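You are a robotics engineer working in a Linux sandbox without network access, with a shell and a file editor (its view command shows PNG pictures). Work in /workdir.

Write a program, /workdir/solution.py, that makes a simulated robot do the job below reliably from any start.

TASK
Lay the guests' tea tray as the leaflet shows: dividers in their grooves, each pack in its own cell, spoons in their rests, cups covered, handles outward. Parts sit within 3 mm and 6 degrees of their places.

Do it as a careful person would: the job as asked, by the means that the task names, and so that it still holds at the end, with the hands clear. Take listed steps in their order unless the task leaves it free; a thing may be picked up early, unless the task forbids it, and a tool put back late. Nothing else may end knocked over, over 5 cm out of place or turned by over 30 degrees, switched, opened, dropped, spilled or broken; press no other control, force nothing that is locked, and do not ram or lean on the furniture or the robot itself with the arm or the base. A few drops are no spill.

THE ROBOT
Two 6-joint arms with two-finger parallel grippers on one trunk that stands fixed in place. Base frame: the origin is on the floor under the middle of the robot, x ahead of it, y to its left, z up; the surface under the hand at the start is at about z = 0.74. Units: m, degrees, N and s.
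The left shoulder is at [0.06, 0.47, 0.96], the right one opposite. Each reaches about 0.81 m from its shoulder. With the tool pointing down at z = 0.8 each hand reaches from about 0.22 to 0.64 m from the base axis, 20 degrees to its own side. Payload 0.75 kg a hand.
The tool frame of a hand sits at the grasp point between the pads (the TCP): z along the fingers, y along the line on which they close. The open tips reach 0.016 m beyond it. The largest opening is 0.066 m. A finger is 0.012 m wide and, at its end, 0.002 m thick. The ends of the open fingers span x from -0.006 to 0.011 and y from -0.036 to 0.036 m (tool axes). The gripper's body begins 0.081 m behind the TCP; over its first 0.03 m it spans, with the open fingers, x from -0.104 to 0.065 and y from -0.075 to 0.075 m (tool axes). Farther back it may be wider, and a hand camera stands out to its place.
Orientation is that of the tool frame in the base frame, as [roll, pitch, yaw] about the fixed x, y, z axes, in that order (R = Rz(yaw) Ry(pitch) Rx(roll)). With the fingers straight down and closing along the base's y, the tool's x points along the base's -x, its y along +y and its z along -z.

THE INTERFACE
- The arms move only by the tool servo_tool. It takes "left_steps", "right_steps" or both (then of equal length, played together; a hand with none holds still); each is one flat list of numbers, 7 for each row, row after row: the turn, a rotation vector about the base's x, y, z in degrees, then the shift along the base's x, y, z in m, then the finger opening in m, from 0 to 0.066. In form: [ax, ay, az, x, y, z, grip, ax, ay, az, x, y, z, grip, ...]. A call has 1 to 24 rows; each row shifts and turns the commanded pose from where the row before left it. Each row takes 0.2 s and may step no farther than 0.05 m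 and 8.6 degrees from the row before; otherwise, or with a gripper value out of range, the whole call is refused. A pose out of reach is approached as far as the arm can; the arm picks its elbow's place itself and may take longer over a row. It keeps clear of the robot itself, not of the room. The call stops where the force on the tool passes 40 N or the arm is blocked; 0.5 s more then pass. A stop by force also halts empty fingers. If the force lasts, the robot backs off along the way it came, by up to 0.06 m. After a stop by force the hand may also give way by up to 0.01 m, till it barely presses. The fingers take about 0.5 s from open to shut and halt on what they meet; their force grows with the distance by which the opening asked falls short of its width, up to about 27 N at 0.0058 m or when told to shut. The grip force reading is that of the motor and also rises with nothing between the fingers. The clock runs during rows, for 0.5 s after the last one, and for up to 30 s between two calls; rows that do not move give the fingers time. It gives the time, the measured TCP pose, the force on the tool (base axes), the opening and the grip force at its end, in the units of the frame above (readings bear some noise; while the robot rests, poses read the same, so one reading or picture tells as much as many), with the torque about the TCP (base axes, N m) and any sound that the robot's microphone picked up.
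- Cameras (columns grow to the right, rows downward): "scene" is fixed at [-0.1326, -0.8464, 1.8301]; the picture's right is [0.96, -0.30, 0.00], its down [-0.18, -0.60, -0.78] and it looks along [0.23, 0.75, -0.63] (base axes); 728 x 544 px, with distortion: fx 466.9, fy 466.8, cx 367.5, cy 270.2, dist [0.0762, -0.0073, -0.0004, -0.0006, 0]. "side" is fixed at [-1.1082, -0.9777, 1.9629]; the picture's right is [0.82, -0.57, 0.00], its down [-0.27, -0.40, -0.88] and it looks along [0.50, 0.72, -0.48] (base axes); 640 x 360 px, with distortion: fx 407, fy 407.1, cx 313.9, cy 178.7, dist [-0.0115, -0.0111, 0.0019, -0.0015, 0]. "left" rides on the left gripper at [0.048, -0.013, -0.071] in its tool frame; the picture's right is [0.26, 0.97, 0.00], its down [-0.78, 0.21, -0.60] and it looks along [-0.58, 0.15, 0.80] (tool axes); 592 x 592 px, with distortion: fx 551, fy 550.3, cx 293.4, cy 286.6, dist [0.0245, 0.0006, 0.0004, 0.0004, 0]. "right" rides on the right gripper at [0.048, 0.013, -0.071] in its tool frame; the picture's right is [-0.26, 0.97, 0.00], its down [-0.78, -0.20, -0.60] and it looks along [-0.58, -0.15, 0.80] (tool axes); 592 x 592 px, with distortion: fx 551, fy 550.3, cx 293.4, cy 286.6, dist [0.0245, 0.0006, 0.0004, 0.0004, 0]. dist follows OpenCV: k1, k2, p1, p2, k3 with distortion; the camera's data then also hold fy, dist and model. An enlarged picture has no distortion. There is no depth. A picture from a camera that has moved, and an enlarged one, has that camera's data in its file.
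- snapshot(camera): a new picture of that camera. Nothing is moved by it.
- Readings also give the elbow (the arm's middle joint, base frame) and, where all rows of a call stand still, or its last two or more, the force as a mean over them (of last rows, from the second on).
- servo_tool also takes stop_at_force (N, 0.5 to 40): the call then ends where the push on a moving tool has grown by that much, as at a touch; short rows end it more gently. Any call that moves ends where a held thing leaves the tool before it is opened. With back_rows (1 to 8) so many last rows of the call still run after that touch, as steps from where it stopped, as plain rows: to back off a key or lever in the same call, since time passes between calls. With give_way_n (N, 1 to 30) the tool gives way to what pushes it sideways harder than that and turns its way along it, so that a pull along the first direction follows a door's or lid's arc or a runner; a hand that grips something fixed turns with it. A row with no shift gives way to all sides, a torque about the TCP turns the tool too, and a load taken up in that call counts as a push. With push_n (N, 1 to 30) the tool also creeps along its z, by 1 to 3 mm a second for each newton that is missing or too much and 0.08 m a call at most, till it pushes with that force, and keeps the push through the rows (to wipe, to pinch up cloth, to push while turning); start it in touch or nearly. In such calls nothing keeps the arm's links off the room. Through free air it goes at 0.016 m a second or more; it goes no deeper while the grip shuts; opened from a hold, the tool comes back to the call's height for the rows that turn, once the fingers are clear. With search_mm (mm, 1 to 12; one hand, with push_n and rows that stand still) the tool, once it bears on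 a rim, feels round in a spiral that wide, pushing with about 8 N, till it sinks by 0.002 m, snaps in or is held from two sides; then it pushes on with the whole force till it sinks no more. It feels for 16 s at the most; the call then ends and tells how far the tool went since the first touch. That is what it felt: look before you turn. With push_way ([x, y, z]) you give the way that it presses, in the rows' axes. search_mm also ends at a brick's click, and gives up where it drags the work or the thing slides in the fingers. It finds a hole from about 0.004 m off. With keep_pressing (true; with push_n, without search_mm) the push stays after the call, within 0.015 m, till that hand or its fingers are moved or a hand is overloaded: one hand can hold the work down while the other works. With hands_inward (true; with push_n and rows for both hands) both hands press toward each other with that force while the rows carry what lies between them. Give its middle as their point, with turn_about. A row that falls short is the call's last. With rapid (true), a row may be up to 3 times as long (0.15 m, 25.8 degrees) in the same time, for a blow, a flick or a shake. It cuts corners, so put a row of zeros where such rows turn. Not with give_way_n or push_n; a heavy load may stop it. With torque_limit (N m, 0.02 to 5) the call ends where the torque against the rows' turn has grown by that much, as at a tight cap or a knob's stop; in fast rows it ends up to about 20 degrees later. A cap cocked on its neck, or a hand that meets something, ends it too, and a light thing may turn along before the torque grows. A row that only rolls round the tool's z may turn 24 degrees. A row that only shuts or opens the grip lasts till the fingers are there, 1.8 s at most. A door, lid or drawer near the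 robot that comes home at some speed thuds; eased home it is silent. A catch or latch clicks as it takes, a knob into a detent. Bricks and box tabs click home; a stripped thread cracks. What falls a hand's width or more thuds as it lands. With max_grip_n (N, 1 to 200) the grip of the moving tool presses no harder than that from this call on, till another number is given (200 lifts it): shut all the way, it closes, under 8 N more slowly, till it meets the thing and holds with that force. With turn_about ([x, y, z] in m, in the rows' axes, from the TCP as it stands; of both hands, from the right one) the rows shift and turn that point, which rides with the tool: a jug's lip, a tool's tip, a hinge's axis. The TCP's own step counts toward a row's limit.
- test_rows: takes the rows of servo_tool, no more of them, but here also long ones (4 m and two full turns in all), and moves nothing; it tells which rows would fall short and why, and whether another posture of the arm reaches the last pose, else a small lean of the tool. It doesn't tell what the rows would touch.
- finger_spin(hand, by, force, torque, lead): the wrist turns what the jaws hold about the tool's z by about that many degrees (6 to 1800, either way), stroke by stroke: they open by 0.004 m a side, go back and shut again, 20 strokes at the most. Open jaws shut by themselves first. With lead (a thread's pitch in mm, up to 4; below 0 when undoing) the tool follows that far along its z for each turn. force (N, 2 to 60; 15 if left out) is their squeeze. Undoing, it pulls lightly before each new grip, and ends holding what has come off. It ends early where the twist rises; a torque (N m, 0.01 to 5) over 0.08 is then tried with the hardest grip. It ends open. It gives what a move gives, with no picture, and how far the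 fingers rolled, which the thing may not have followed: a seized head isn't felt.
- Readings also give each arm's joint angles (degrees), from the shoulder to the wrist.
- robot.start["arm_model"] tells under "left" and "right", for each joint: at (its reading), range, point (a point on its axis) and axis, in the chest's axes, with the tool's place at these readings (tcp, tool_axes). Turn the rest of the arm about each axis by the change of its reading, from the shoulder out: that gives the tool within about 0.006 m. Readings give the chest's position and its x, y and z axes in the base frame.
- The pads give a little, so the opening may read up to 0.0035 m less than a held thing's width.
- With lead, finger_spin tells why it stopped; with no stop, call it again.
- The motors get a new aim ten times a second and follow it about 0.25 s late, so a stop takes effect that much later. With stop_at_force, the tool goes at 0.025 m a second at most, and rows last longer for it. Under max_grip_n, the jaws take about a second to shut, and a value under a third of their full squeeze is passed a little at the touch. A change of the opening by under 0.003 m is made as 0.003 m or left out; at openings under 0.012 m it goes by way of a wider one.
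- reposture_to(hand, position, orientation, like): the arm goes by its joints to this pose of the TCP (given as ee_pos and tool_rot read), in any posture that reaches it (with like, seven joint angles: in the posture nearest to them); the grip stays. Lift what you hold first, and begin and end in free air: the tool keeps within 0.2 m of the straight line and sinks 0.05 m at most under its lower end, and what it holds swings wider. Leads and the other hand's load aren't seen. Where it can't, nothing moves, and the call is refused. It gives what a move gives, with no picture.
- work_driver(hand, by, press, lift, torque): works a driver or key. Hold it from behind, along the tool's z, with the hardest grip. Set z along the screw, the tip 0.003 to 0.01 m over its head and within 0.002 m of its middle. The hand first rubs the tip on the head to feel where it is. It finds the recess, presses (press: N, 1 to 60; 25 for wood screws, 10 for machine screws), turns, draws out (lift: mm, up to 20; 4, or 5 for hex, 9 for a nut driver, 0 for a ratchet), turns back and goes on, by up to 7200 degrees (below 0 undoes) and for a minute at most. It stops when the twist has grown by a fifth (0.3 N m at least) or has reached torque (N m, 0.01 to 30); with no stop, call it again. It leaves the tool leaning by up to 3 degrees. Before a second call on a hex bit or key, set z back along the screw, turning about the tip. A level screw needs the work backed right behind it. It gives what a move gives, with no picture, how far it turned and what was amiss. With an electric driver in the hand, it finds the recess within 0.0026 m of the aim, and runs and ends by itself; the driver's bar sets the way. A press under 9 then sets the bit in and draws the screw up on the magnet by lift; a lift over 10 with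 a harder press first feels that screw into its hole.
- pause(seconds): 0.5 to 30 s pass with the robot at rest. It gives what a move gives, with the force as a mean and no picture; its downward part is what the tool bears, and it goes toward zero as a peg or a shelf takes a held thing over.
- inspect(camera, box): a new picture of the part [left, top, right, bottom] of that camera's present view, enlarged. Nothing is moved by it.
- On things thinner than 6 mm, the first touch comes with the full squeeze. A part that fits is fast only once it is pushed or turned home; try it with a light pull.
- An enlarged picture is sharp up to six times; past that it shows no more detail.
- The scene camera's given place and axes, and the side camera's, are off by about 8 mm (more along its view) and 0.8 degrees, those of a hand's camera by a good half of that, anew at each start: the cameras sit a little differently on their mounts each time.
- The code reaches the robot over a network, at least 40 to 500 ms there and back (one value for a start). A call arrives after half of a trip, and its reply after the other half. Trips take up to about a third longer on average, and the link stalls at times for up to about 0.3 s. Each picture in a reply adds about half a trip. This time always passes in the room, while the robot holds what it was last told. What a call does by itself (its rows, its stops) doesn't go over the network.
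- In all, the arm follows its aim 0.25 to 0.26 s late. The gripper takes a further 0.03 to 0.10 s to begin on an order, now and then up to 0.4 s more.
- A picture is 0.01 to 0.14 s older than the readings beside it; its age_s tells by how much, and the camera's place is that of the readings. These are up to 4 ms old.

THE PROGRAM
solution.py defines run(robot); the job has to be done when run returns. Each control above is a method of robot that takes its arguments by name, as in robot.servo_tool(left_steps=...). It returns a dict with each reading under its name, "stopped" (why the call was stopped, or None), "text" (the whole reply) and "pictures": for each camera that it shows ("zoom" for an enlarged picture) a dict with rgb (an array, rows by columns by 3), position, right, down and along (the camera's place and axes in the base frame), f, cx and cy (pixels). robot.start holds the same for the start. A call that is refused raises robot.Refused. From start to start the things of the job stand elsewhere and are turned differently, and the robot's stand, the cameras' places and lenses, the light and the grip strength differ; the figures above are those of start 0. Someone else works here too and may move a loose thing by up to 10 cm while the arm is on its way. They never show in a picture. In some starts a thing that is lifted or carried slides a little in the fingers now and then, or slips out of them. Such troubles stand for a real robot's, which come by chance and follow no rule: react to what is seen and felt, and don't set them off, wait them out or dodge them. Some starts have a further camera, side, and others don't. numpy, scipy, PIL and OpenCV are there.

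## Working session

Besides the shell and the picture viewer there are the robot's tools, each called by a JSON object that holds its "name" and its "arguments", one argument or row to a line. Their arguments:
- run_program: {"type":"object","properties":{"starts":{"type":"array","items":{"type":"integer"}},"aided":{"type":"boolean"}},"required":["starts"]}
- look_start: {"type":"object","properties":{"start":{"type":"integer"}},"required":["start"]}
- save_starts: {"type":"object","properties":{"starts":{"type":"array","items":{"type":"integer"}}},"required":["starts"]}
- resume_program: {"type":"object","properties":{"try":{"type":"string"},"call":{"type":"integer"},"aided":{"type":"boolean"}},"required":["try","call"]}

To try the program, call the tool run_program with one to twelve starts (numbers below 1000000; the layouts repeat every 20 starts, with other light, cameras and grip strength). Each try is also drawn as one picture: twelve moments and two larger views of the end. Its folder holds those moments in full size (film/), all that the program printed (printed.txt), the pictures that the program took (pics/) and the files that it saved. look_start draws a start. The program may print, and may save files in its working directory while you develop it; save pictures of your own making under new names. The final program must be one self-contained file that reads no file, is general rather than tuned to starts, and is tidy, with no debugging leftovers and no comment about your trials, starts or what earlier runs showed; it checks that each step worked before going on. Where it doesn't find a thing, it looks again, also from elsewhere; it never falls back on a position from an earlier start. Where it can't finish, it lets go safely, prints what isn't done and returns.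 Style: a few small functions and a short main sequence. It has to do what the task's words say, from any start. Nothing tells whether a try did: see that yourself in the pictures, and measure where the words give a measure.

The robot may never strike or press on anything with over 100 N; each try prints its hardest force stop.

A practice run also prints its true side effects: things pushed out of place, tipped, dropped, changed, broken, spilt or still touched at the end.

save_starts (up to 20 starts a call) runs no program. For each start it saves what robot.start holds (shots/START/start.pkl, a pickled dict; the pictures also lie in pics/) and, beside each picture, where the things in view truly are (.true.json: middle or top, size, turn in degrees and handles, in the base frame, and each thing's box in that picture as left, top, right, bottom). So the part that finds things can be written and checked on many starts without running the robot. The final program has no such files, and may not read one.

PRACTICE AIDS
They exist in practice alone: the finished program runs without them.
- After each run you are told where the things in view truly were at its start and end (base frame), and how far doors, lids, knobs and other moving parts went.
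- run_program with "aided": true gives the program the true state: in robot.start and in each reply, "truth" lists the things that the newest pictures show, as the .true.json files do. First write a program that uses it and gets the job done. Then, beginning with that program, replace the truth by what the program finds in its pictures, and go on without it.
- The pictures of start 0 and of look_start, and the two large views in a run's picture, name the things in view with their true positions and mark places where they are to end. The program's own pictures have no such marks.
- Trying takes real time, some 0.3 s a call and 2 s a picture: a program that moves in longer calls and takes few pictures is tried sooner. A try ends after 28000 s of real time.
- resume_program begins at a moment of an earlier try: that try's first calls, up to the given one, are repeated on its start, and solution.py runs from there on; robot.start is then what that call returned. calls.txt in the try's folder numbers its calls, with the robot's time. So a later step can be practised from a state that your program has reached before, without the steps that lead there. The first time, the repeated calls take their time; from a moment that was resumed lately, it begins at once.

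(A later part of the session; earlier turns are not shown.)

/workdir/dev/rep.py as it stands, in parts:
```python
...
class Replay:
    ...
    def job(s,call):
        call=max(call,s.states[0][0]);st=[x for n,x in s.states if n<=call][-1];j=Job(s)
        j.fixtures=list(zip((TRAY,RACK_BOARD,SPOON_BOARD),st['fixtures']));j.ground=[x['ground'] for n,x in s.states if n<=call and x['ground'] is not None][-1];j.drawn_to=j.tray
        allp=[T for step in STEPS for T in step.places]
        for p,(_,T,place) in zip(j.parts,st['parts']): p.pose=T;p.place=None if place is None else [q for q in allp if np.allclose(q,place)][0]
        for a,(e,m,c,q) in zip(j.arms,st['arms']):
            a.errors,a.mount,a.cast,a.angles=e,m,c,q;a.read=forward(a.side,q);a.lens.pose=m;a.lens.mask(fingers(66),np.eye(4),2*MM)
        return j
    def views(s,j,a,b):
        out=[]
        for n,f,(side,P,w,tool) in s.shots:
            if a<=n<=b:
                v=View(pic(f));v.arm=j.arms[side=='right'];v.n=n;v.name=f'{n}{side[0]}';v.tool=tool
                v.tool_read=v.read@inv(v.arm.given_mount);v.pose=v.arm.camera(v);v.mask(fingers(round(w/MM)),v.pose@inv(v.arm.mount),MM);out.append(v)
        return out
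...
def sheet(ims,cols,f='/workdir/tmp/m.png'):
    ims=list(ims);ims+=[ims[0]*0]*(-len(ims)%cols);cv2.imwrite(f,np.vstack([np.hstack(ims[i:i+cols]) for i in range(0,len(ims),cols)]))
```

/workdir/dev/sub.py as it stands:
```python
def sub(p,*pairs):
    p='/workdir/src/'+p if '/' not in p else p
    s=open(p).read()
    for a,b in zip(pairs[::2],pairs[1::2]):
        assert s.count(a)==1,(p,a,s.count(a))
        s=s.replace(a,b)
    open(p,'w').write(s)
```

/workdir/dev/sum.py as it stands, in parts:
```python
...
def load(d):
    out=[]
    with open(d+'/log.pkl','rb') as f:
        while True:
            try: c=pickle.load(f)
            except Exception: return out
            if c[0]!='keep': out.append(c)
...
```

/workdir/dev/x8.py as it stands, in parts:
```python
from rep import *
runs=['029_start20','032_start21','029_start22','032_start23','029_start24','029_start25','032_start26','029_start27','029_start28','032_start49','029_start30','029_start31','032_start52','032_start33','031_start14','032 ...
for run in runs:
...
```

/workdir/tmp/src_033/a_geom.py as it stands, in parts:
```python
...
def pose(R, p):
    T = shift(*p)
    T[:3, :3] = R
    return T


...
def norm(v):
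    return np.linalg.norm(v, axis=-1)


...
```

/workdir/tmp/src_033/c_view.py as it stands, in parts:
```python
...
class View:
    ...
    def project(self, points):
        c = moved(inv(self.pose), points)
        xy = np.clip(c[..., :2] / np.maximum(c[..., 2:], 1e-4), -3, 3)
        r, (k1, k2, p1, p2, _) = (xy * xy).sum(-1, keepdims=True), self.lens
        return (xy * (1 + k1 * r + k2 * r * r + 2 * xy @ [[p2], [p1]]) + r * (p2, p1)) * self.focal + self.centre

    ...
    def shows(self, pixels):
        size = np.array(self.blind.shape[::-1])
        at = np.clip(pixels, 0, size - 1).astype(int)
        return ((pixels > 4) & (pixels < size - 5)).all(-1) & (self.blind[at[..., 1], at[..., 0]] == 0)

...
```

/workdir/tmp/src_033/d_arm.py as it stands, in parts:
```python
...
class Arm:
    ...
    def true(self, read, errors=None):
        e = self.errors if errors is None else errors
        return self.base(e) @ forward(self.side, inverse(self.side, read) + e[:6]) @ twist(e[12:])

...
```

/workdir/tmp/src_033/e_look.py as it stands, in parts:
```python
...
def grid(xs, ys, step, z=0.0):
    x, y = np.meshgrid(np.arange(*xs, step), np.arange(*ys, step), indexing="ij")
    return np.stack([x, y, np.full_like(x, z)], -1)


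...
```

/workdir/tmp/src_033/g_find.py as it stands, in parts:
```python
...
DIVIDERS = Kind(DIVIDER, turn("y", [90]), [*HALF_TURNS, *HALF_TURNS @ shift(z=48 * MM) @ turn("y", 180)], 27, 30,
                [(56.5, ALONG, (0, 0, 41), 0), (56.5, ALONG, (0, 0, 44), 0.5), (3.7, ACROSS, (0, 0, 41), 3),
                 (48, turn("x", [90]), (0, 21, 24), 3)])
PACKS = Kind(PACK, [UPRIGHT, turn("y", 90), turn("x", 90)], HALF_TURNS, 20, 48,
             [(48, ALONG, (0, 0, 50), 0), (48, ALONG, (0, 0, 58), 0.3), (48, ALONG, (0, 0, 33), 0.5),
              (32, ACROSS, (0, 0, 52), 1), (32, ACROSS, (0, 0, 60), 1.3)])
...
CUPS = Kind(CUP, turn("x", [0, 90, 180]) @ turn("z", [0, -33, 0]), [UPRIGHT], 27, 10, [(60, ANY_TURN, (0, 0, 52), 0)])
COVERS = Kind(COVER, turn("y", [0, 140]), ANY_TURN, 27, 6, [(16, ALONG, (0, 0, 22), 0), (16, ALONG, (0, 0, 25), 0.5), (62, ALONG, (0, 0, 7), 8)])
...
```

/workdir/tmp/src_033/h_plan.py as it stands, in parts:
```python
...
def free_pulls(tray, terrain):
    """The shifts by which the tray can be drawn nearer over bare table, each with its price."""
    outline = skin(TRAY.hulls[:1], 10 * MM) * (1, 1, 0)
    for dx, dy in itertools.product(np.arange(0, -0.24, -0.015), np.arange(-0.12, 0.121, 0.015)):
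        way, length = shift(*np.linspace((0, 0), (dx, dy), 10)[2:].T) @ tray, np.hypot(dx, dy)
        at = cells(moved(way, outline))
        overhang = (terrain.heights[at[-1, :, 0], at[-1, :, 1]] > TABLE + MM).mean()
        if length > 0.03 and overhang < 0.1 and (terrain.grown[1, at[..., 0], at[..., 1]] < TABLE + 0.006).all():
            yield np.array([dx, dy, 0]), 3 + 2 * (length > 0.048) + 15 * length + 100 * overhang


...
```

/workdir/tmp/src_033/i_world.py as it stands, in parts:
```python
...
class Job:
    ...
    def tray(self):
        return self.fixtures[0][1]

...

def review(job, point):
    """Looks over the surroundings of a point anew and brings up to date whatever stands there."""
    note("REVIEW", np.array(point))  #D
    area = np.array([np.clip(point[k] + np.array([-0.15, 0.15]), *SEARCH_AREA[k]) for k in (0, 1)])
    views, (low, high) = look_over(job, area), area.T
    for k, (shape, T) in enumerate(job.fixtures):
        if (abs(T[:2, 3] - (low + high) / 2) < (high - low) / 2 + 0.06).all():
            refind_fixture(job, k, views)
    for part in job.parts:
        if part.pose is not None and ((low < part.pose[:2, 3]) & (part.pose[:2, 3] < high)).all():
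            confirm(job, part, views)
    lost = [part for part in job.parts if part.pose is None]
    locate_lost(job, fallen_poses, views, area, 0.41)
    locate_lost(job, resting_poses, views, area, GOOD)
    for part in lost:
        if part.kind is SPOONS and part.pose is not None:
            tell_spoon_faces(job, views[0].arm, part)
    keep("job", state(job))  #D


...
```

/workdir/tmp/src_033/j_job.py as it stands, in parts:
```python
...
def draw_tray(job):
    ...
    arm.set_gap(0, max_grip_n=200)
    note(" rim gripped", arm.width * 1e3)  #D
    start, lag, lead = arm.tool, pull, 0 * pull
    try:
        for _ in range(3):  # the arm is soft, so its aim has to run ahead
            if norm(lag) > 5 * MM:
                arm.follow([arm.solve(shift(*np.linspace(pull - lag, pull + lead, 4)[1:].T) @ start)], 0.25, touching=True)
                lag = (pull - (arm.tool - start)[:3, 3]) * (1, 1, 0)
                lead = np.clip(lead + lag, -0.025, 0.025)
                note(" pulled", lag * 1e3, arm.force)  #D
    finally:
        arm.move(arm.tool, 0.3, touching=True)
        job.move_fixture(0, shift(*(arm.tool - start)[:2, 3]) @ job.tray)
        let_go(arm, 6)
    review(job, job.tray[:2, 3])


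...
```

```bash
cd /workdir && for r in 031 032 033; do python3 dev/sum.py $r -v | grep -oE '^[0-9]+_start[0-9]+|spoon:\[[^]]*\] y-?[0-9]+ t[0-9]+' | tr -s ' ' | paste - - - ; done; ls runs/033_start40; ls shots/0/pics; python3 - <<'E'
import json
d=json.load(open('/workdir/shots/0/pics/000_scene.true.json'))
print(d if not isinstance(d,dict) else d.keys())
print([t for t in (d['things'] if isinstance(d,dict) else d) if 'spoon' in t['name'] or 'tray' in t['name']])
E
```

```text
031_start14	spoon:[ 1.8 -0.3 0. ] y0 t0	spoon:[-98.2 -0.3 0. ] y0 t0
031_start16	spoon:[-0.3 -0.1 0. ] y0 t0	spoon:[-0.1 -1.1 0. ] y1 t0
031_start25	spoon:[-0.5 0. 0. ] y-1 t0	spoon:[-0.1 -1.3 0. ] y0 t0
031_start28	spoon:[1.4 0.2 0. ] y1 t0	spoon:[ 1.4 -0.3 0. ] y0 t0
032_start19	spoon:[-0.4 0.1 0. ] y0 t0	spoon:[ 0.6 -1.2 0. ] y-2 t0
032_start21	spoon:[-1. 0.5 0. ] y0 t0	spoon:[-0. -0.5 0. ] y-1 t0
032_start23	spoon:[ 95.7 257.7 -6. ] y-1 t91	spoon:[ -4.3 257.7 -6. ] y-1 t91
032_start26	spoon:[0. 0.5 0. ] y0 t0	spoon:[ 0. -0.5 0. ] y-1 t0
032_start33	spoon:[-1. 0.6 0. ] y0 t0	spoon:[-1.6 -0.8 0. ] y-1 t0
032_start35	spoon:[ 0.1 -0.1 0. ] y0 t0	spoon:[ 1.4 -1. 0. ] y0 t0
032_start37	spoon:[0.2 0.4 0. ] y-1 t0	spoon:[ 0.2 -0.4 0. ] y-1 t0
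032_start38	spoon:[276.2 -7.4 -12. ] y-5 t0	spoon:[176.2 -7.4 -12. ] y-5 t0
032_start49	spoon:[ 0.1 -0.1 0. ] y-1 t0	spoon:[ 0.4 -1.1 0. ] y0 t0
032_start52	spoon:[265. 77.9 -12. ] y10 t0	spoon:[165. 77.9 -12. ] y10 t0
033_start34	spoon:[-0.6 0.2 0. ] y0 t0	spoon:[-1.6 -0.2 0. ] y0 t0
033_start40	spoon:[-0.6 -0.8 0. ] y0 t0	spoon:[-0.6 -0.3 0. ] y1 t0
033_start42	spoon:[ 0.9 -1. 0. ] y-1 t0	spoon:[ 0.4 -2.3 0. ] y0 t0
033_start43	spoon:[-0.4 -0.3 0. ] y0 t0	spoon:[-1.4 0.2 0. ] y1 t0
033_start44	spoon:[ 0.2 -0.3 0. ] y0 t0	spoon:[0.5 0. 0. ] y-1 t0
033_start45	spoon:[ 0.5 0.2 -1. ] y-1 t0	spoon:[0.4 1.9 0. ] y-1 t0
033_start47	spoon:[-0.7 -1.8 0. ] y0 t0	spoon:[-0.6 -1.3 0. ] y0 t0
033_start48	spoon:[-0.2 0.9 0. ] y-1 t0	spoon:[-0.1 -0.1 0. ] y-1 t0
033_start69	spoon:[-1.7 0.7 0. ] y0 t0	spoon:[-1.6 1. 0. ] y0 t0
033_start72	spoon:[-0.8 0.4 0. ] y0 t0	spoon:[-1.8 0.7 0. ] y0 t0
calls.txt
film
film.png
log.pkl
notes.txt
pics
printed.txt
solution.py
000_left.json
000_left.png
000_left.true.json
000_right.json
000_right.png
000_right.true.json
000_scene.json
000_scene.png
000_scene.true.json
000_side.json
000_side.png
000_side.true.json
dict_keys(['time_s', 'things'])
[{'name': 'tea tray', 'centre': [0.417, 0.083, 0.765], 'size': [0.34, 0.24, 0.05], 'yaw': 92.0, 'tilt': 0, 'foot_top_z': [0.74, 0.79], 'box': [386, 283, 504, 370]}, {'name': 'coffee spoon', 'centre': [0.371, -0.163, 0.761], 'size': [0.024, 0.116, 0.005], 'yaw': -88.0, 'tilt': 0, 'foot_top_z': [0.759, 0.763], 'box': [444, 381, 483, 397]}, {'name': 'coffee spoon', 'centre': [0.373, -0.218, 0.761], 'size': [0.024, 0.116, 0.005], 'yaw': -88.0, 'tilt': 0, 'foot_top_z': [0.759, 0.763], 'box': [454, 397, 494, 413]}]
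```

View /workdir/runs/033_start45/film.png

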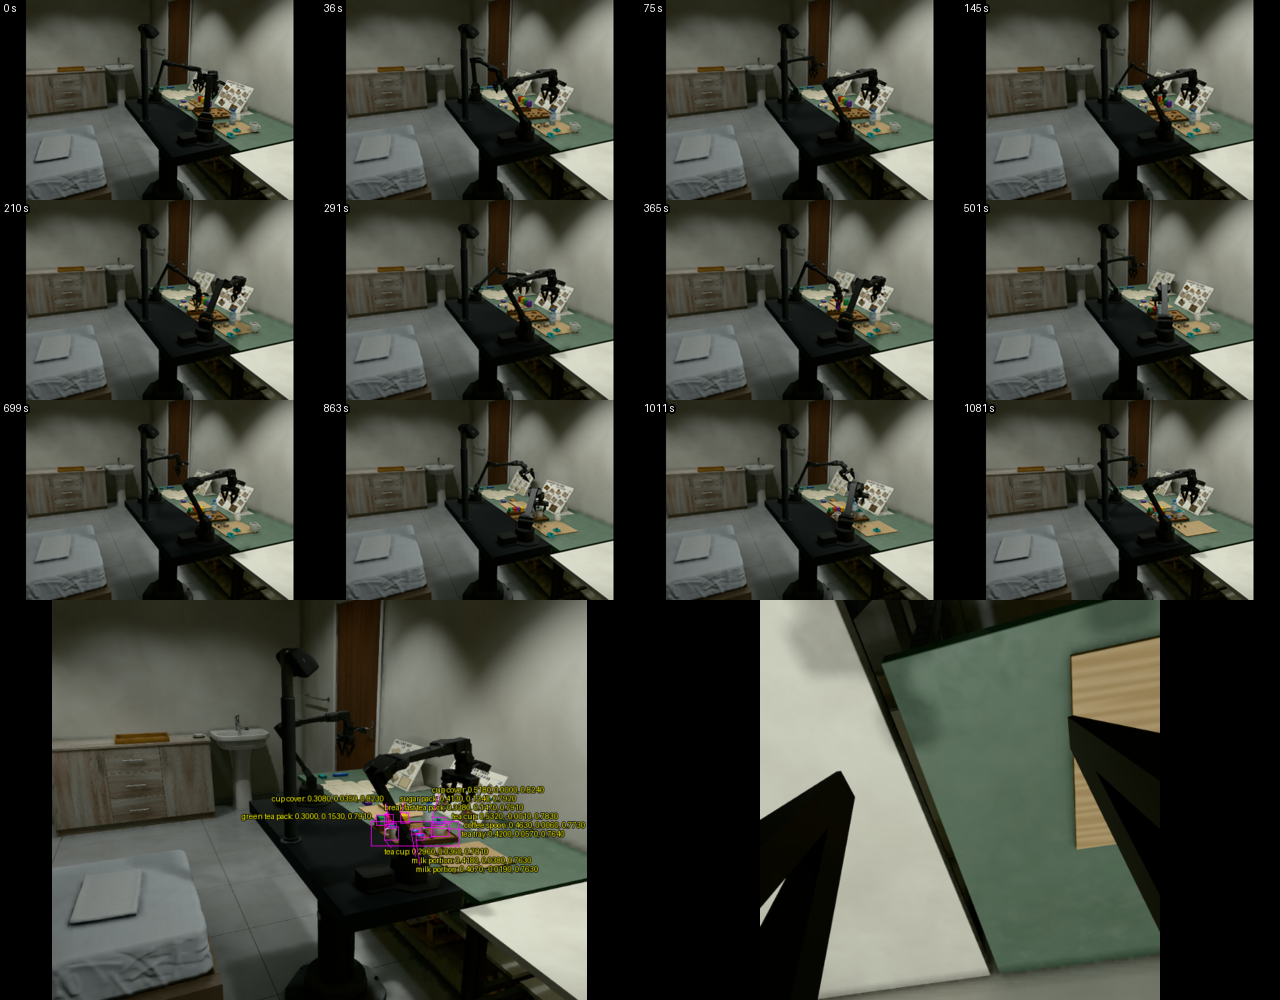

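```bash
cd /workdir/dev && cat > x9.py <<'E'
from rep import *
runs=['033_start40','032_start21','033_start42','033_start43','033_start44','033_start45','032_start26','033_start47','033_start48','033_start69','029_start30','029_start31','033_start72','032_start33','033_start34','032_start35','031_start16','032_start37','032_start38','032_start19']
ims=[]
for run in runs:
    R=Replay(run);j=R.job(0);vs=[v for v in R.views(j,0,60)]
    # leaflet plane: leaning board behind the tray; find by white pixels at x~0.76
    best=None
    pts=grid((0.70,0.86),(-0.25,0.4),0.004,0.0)
    P=np.stack(np.meshgrid(np.arange(0.45,-0.3,-0.0006),np.arange(0.13,-0.0,-0.0006)),-1)
    x0=j.tray[0,3]+0.2
    def rect(v):
        X=np.stack([x0+P[...,1]*0.75,P[...,0],0.745+P[...,1]*0.66],-1);u=v.project(X);im=cv2.remap(v.rgb,np.float32(u),None,cv2.INTER_LINEAR);return im*v.shows(u)[...,None]
    def sc(im):
        h=cv2.cvtColor(im,cv2.COLOR_RGB2HSV);return ((h[...,1]<60)&(h[...,2]>110)).sum()
    im=max((rect(v) for v in vs),key=sc);m=cv2.cvtColor(im,cv2.COLOR_RGB2HSV);w=((m[...,1]<60)&(m[...,2]>110)).sum(0);c=int(np.clip((w*np.arange(len(w))).sum()/w.sum(),220,len(w)-220))
    ims.append(cv2.putText(np.ascontiguousarray(im[:,c-220:c+220,::-1]),run[4:],(3,14),0,.5,(0,0,255)))
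sheet(ims,4)
E
python3 x9.py
```

```text
(no output)
```

View /workdir/tmp/m.png

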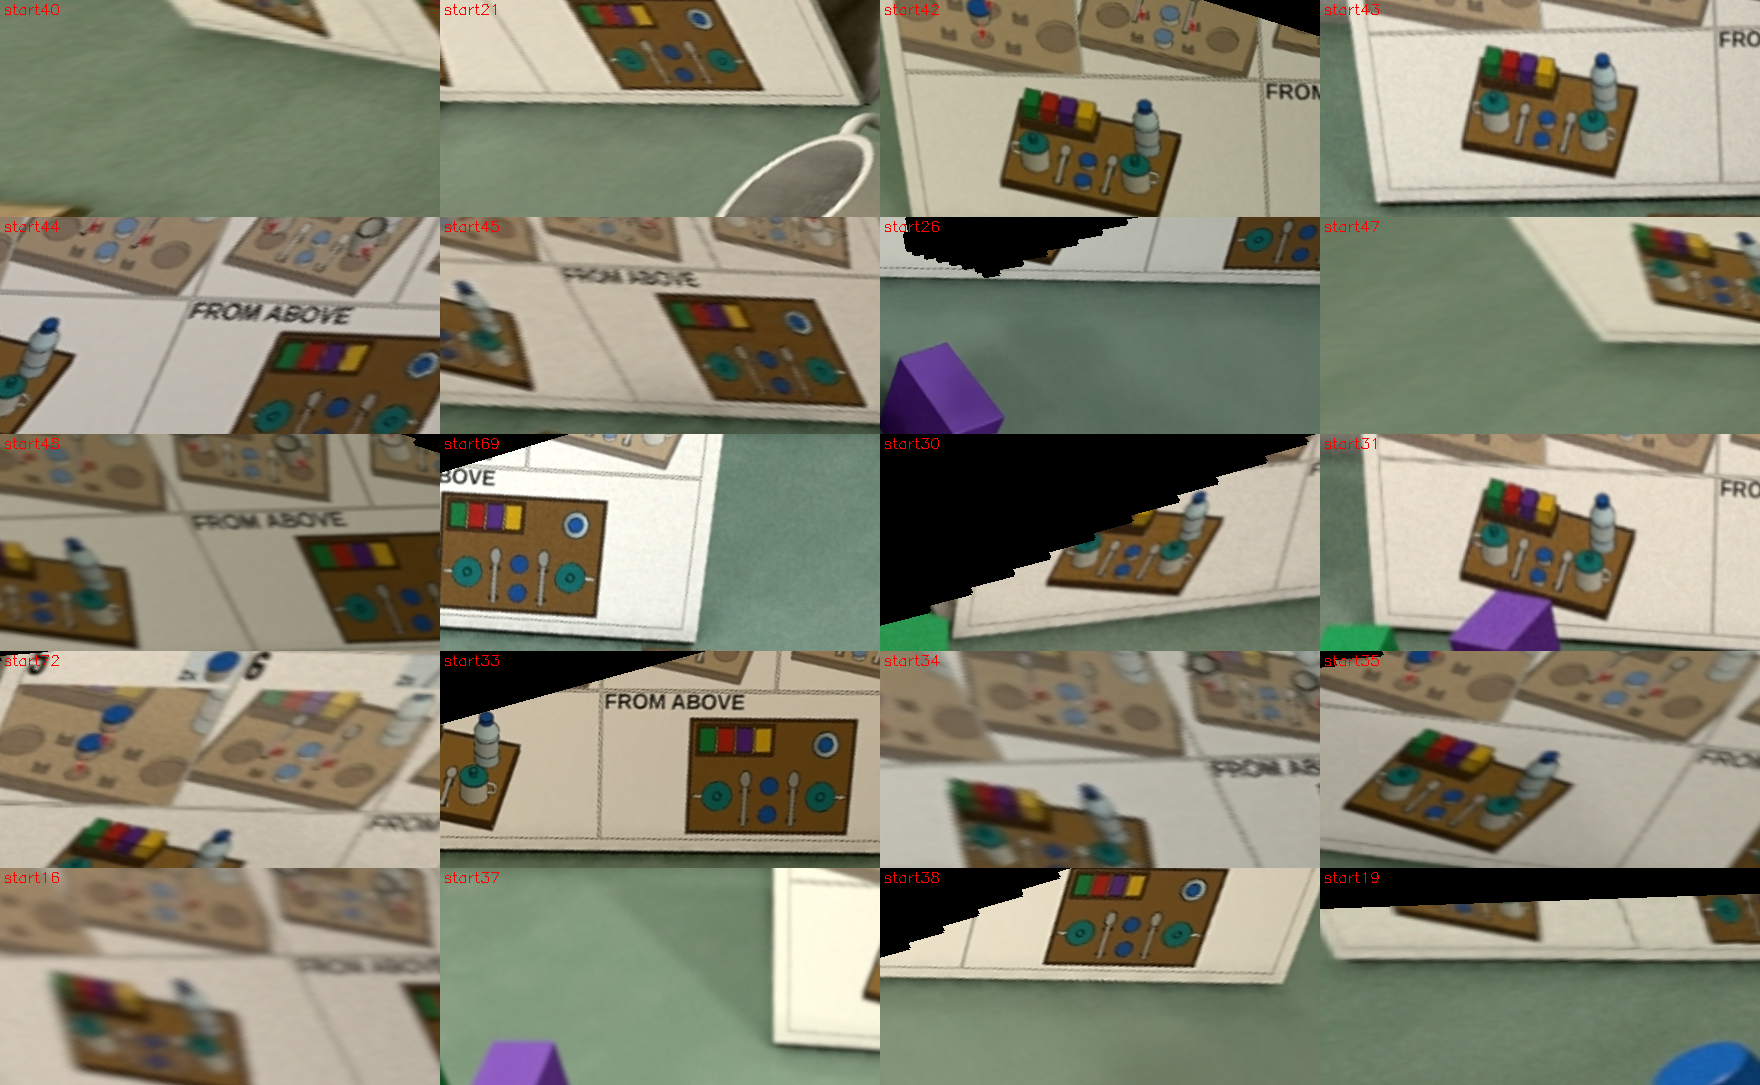

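```bash
cd /workdir/dev && cat > e.py <<'E'
from sub import sub
sub('i_world.py',
'''    for part in job.parts:
        if part.pose is not None and ((low < part.pose[:2, 3]) & (part.pose[:2, 3] < high)).all():
''','''    for part in job.parts[::-1]:
        if part.pose is not None and ((low < part.pose[:2, 3]) & (part.pose[:2, 3] < high)).all() and not enclosed(job, part):
''',
'''def review(job, point):''','''def enclosed(job, part):
    """A divider beside a pack, or a cup under its cover, shows too little of itself to be checked again."""
    later = [other.place for other in job.parts if (part.kind, other.kind) in ((DIVIDERS, PACKS), (CUPS, COVERS))]
    return part.place is not None and any(place is not None and norm((place - part.place)[:2, 3]) < 0.02 for place in later)


def review(job, point):''')
sub('h_plan.py','100 * overhang','150 * overhang')
sub('j_job.py','-0.025, 0.025)','-0.03, 0.03)')
E
python3 e.py; cd ..; dev/tl.sh 033_start72 225 300 'TROUBLE|CARRY|REVIEW|confirm|located|fallen' 130 | head -24; cat dev/p5.py; grep -c 'not where it was' runs/0{29,31,32,33}*/notes.txt | grep -v ':0'
```

```text
#239 confirm coffee 0.68 62 mm[0.6 0.0 -0.6] deg[-0.3 0.6 -0.0]
#239 CARRY breakfast tea left 11.72 [0.58 0.58] 89.80 [0.54 0.41] 90.00 lean [6.2 6. ] 48 
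#243 confirm breakfast tea 0.11 41 mm[0.4 0.7 -0.1] deg[0.2 0.0 -0.0]
#244 TROUBLE ('breakfast tea',) it is not where it was
#244 REVIEW [0.58 0.58]
#256 confirm green tea 0.61 713 mm[-0.7 0.2 -0.1] deg[0.2 0.6 -0.1]
#256 fallen breakfast tea 0.68 [643. 515. 756.] 90 0.68 [643. 515. 756.] 90 0.68 [643. 515. 756.] 90
#256 located breakfast tea 0.68 [643.14 514.74 755.83] 89.88
#256 CARRY breakfast tea left 12.62 [0.64 0.51] 89.88 [0.41 0.09] 90.00 lean [14.12 14. ] 48 
#259 confirm breakfast tea 0.77 63 mm[-0.4 -0.0 0.5] deg[0.1 -0.1 0.1]
#262 confirm breakfast tea 0.82 112 mm[1.1 0.0 0.2] deg[0.0 -0.2 0.1]
#275 confirm breakfast tea 0.77 70 mm[-0.1 -0.5 -0.5] deg[-0.0 -0.1 0.0]
#275 CARRY breakfast tea left 6.25 [0.41 0.09] 90.00 [0.45 0.2 ] 0.00 lean [50. 40.] 48 
#277 confirm breakfast tea 0.81 97 mm[0.4 -0.6 -1.5] deg[0.1 -0.5 0.0]
#279 confirm breakfast tea 0.77 95 mm[-0.8 0.2 0.8] deg[0.2 0.1 -0.1]
"""plans for fallen parts"""
from rep import *
R=Replay('031_start28');rng=np.random.default_rng(1)
for name,call,rests in (('spoon',430,(1,2)),('cover',900,(0,1)),('cup',590,(1,2)),('divider',60,(0,)),('bottle',320,(1,))):
  if sys.argv[1:] and name not in sys.argv[1:]: continue
  j=R.job(call);step=[s for s in STEPS if name in s.names][0];part=[p for p in j.parts if p.name==name and p.place is None][0];kind=part.kind
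  ter=j.terrain(part);spots=ter.level_spots(j.tray,20,.03)
  for r in rests:
    for k in range(4):
        for _ in range(200):
            T=spots[rng.integers(len(spots))]@turn('z',rng.uniform(0,360))@kind.rests[r]
            if ter.lack(moved(T,skin(kind.shape.hulls,8*MM)),0)<2*MM and abs(T[1,3])<.35: break
        part.pose=T;t=time.time();c,_=next_carry(j,step,[part],open_places(j,step)[0][1])
        print(name,r,T[:3,3],'%.0f'%heading(T),'->',c.arm.side,'%.1f'%c.cost,c.end[:3,3],'%.0f'%tilt(c.end),'lean',(180-tilt(np.array([c.start,c.end])@c.grip)).round(),c.width,'%.1fs'%(time.time()-t),flush=True)
import resource;print(resource.getrusage(0).ru_maxrss/1024)
runs/029_start24/notes.txt:15
runs/029_start27/notes.txt:2
runs/029_start28/notes.txt:2
runs/029_start29/notes.txt:2
runs/029_start31/notes.txt:2
runs/029_start32/notes.txt:1
runs/031_start16/notes.txt:1
runs/032_start21/notes.txt:2
runs/032_start38/notes.txt:23
runs/032_start49/notes.txt:1
runs/032_start52/notes.txt:33
runs/033_start72/notes.txt:1
```

```bash
cd /workdir && wc -l src/*.py && ls dev runs | head -100
```

```text
  128 src/a_geom.py
  139 src/b_shape.py
  154 src/c_view.py
  184 src/d_arm.py
   54 src/e_look.py
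  117 src/f_calibrate.py
  195 src/g_find.py
  268 src/h_plan.py
  244 src/i_world.py
  304 src/j_job.py
 1787 total
dev:
b0.py
b1.py
base.py
c1.py
c2.py
d1.py
d2.py
d3.py
debug.py
e.py
e1.py
e2.py
e20.py
e21.py
e3.py
e4.py
e5.py
e6.py
e7.py
e8.py
e9.py
f1.py
f2.py
f3.py
f4.py
fit0.py
hook.py
lp.py
m1.py
m10.py
m2.py
m2h.py
m3.py
m4.py
m5.py
m6.py
m7.py
m8.py
m9.py
meas_shapes.py
mont.py
n1.py
off.py
p1.py
p2.py
p3.py
p4.py
p5.py
p6.py
plot.py
rep.py
s1.py
s2.py
s3.py
s4.py
s5.py
s6.py
s7.py
s8.py
sl.py
sp.py
st.py
sub.py
sum.py
t1.py
tl.sh
v1.py
v2.py
v3.py
v4.py
v5.py
v6.py
v7.py
w1.py
w2.py
w3.py
wv.py
x1.py
x2.py
x3.py
x4.py
x5.py
x6.py
x7.py
x8.py
x9.py
x_survey.py

runs:
002_start0
003_start0
004_start6
005_start5
006_start6
007_start6
008_start6
009_start6
010_start1
010_start3
```

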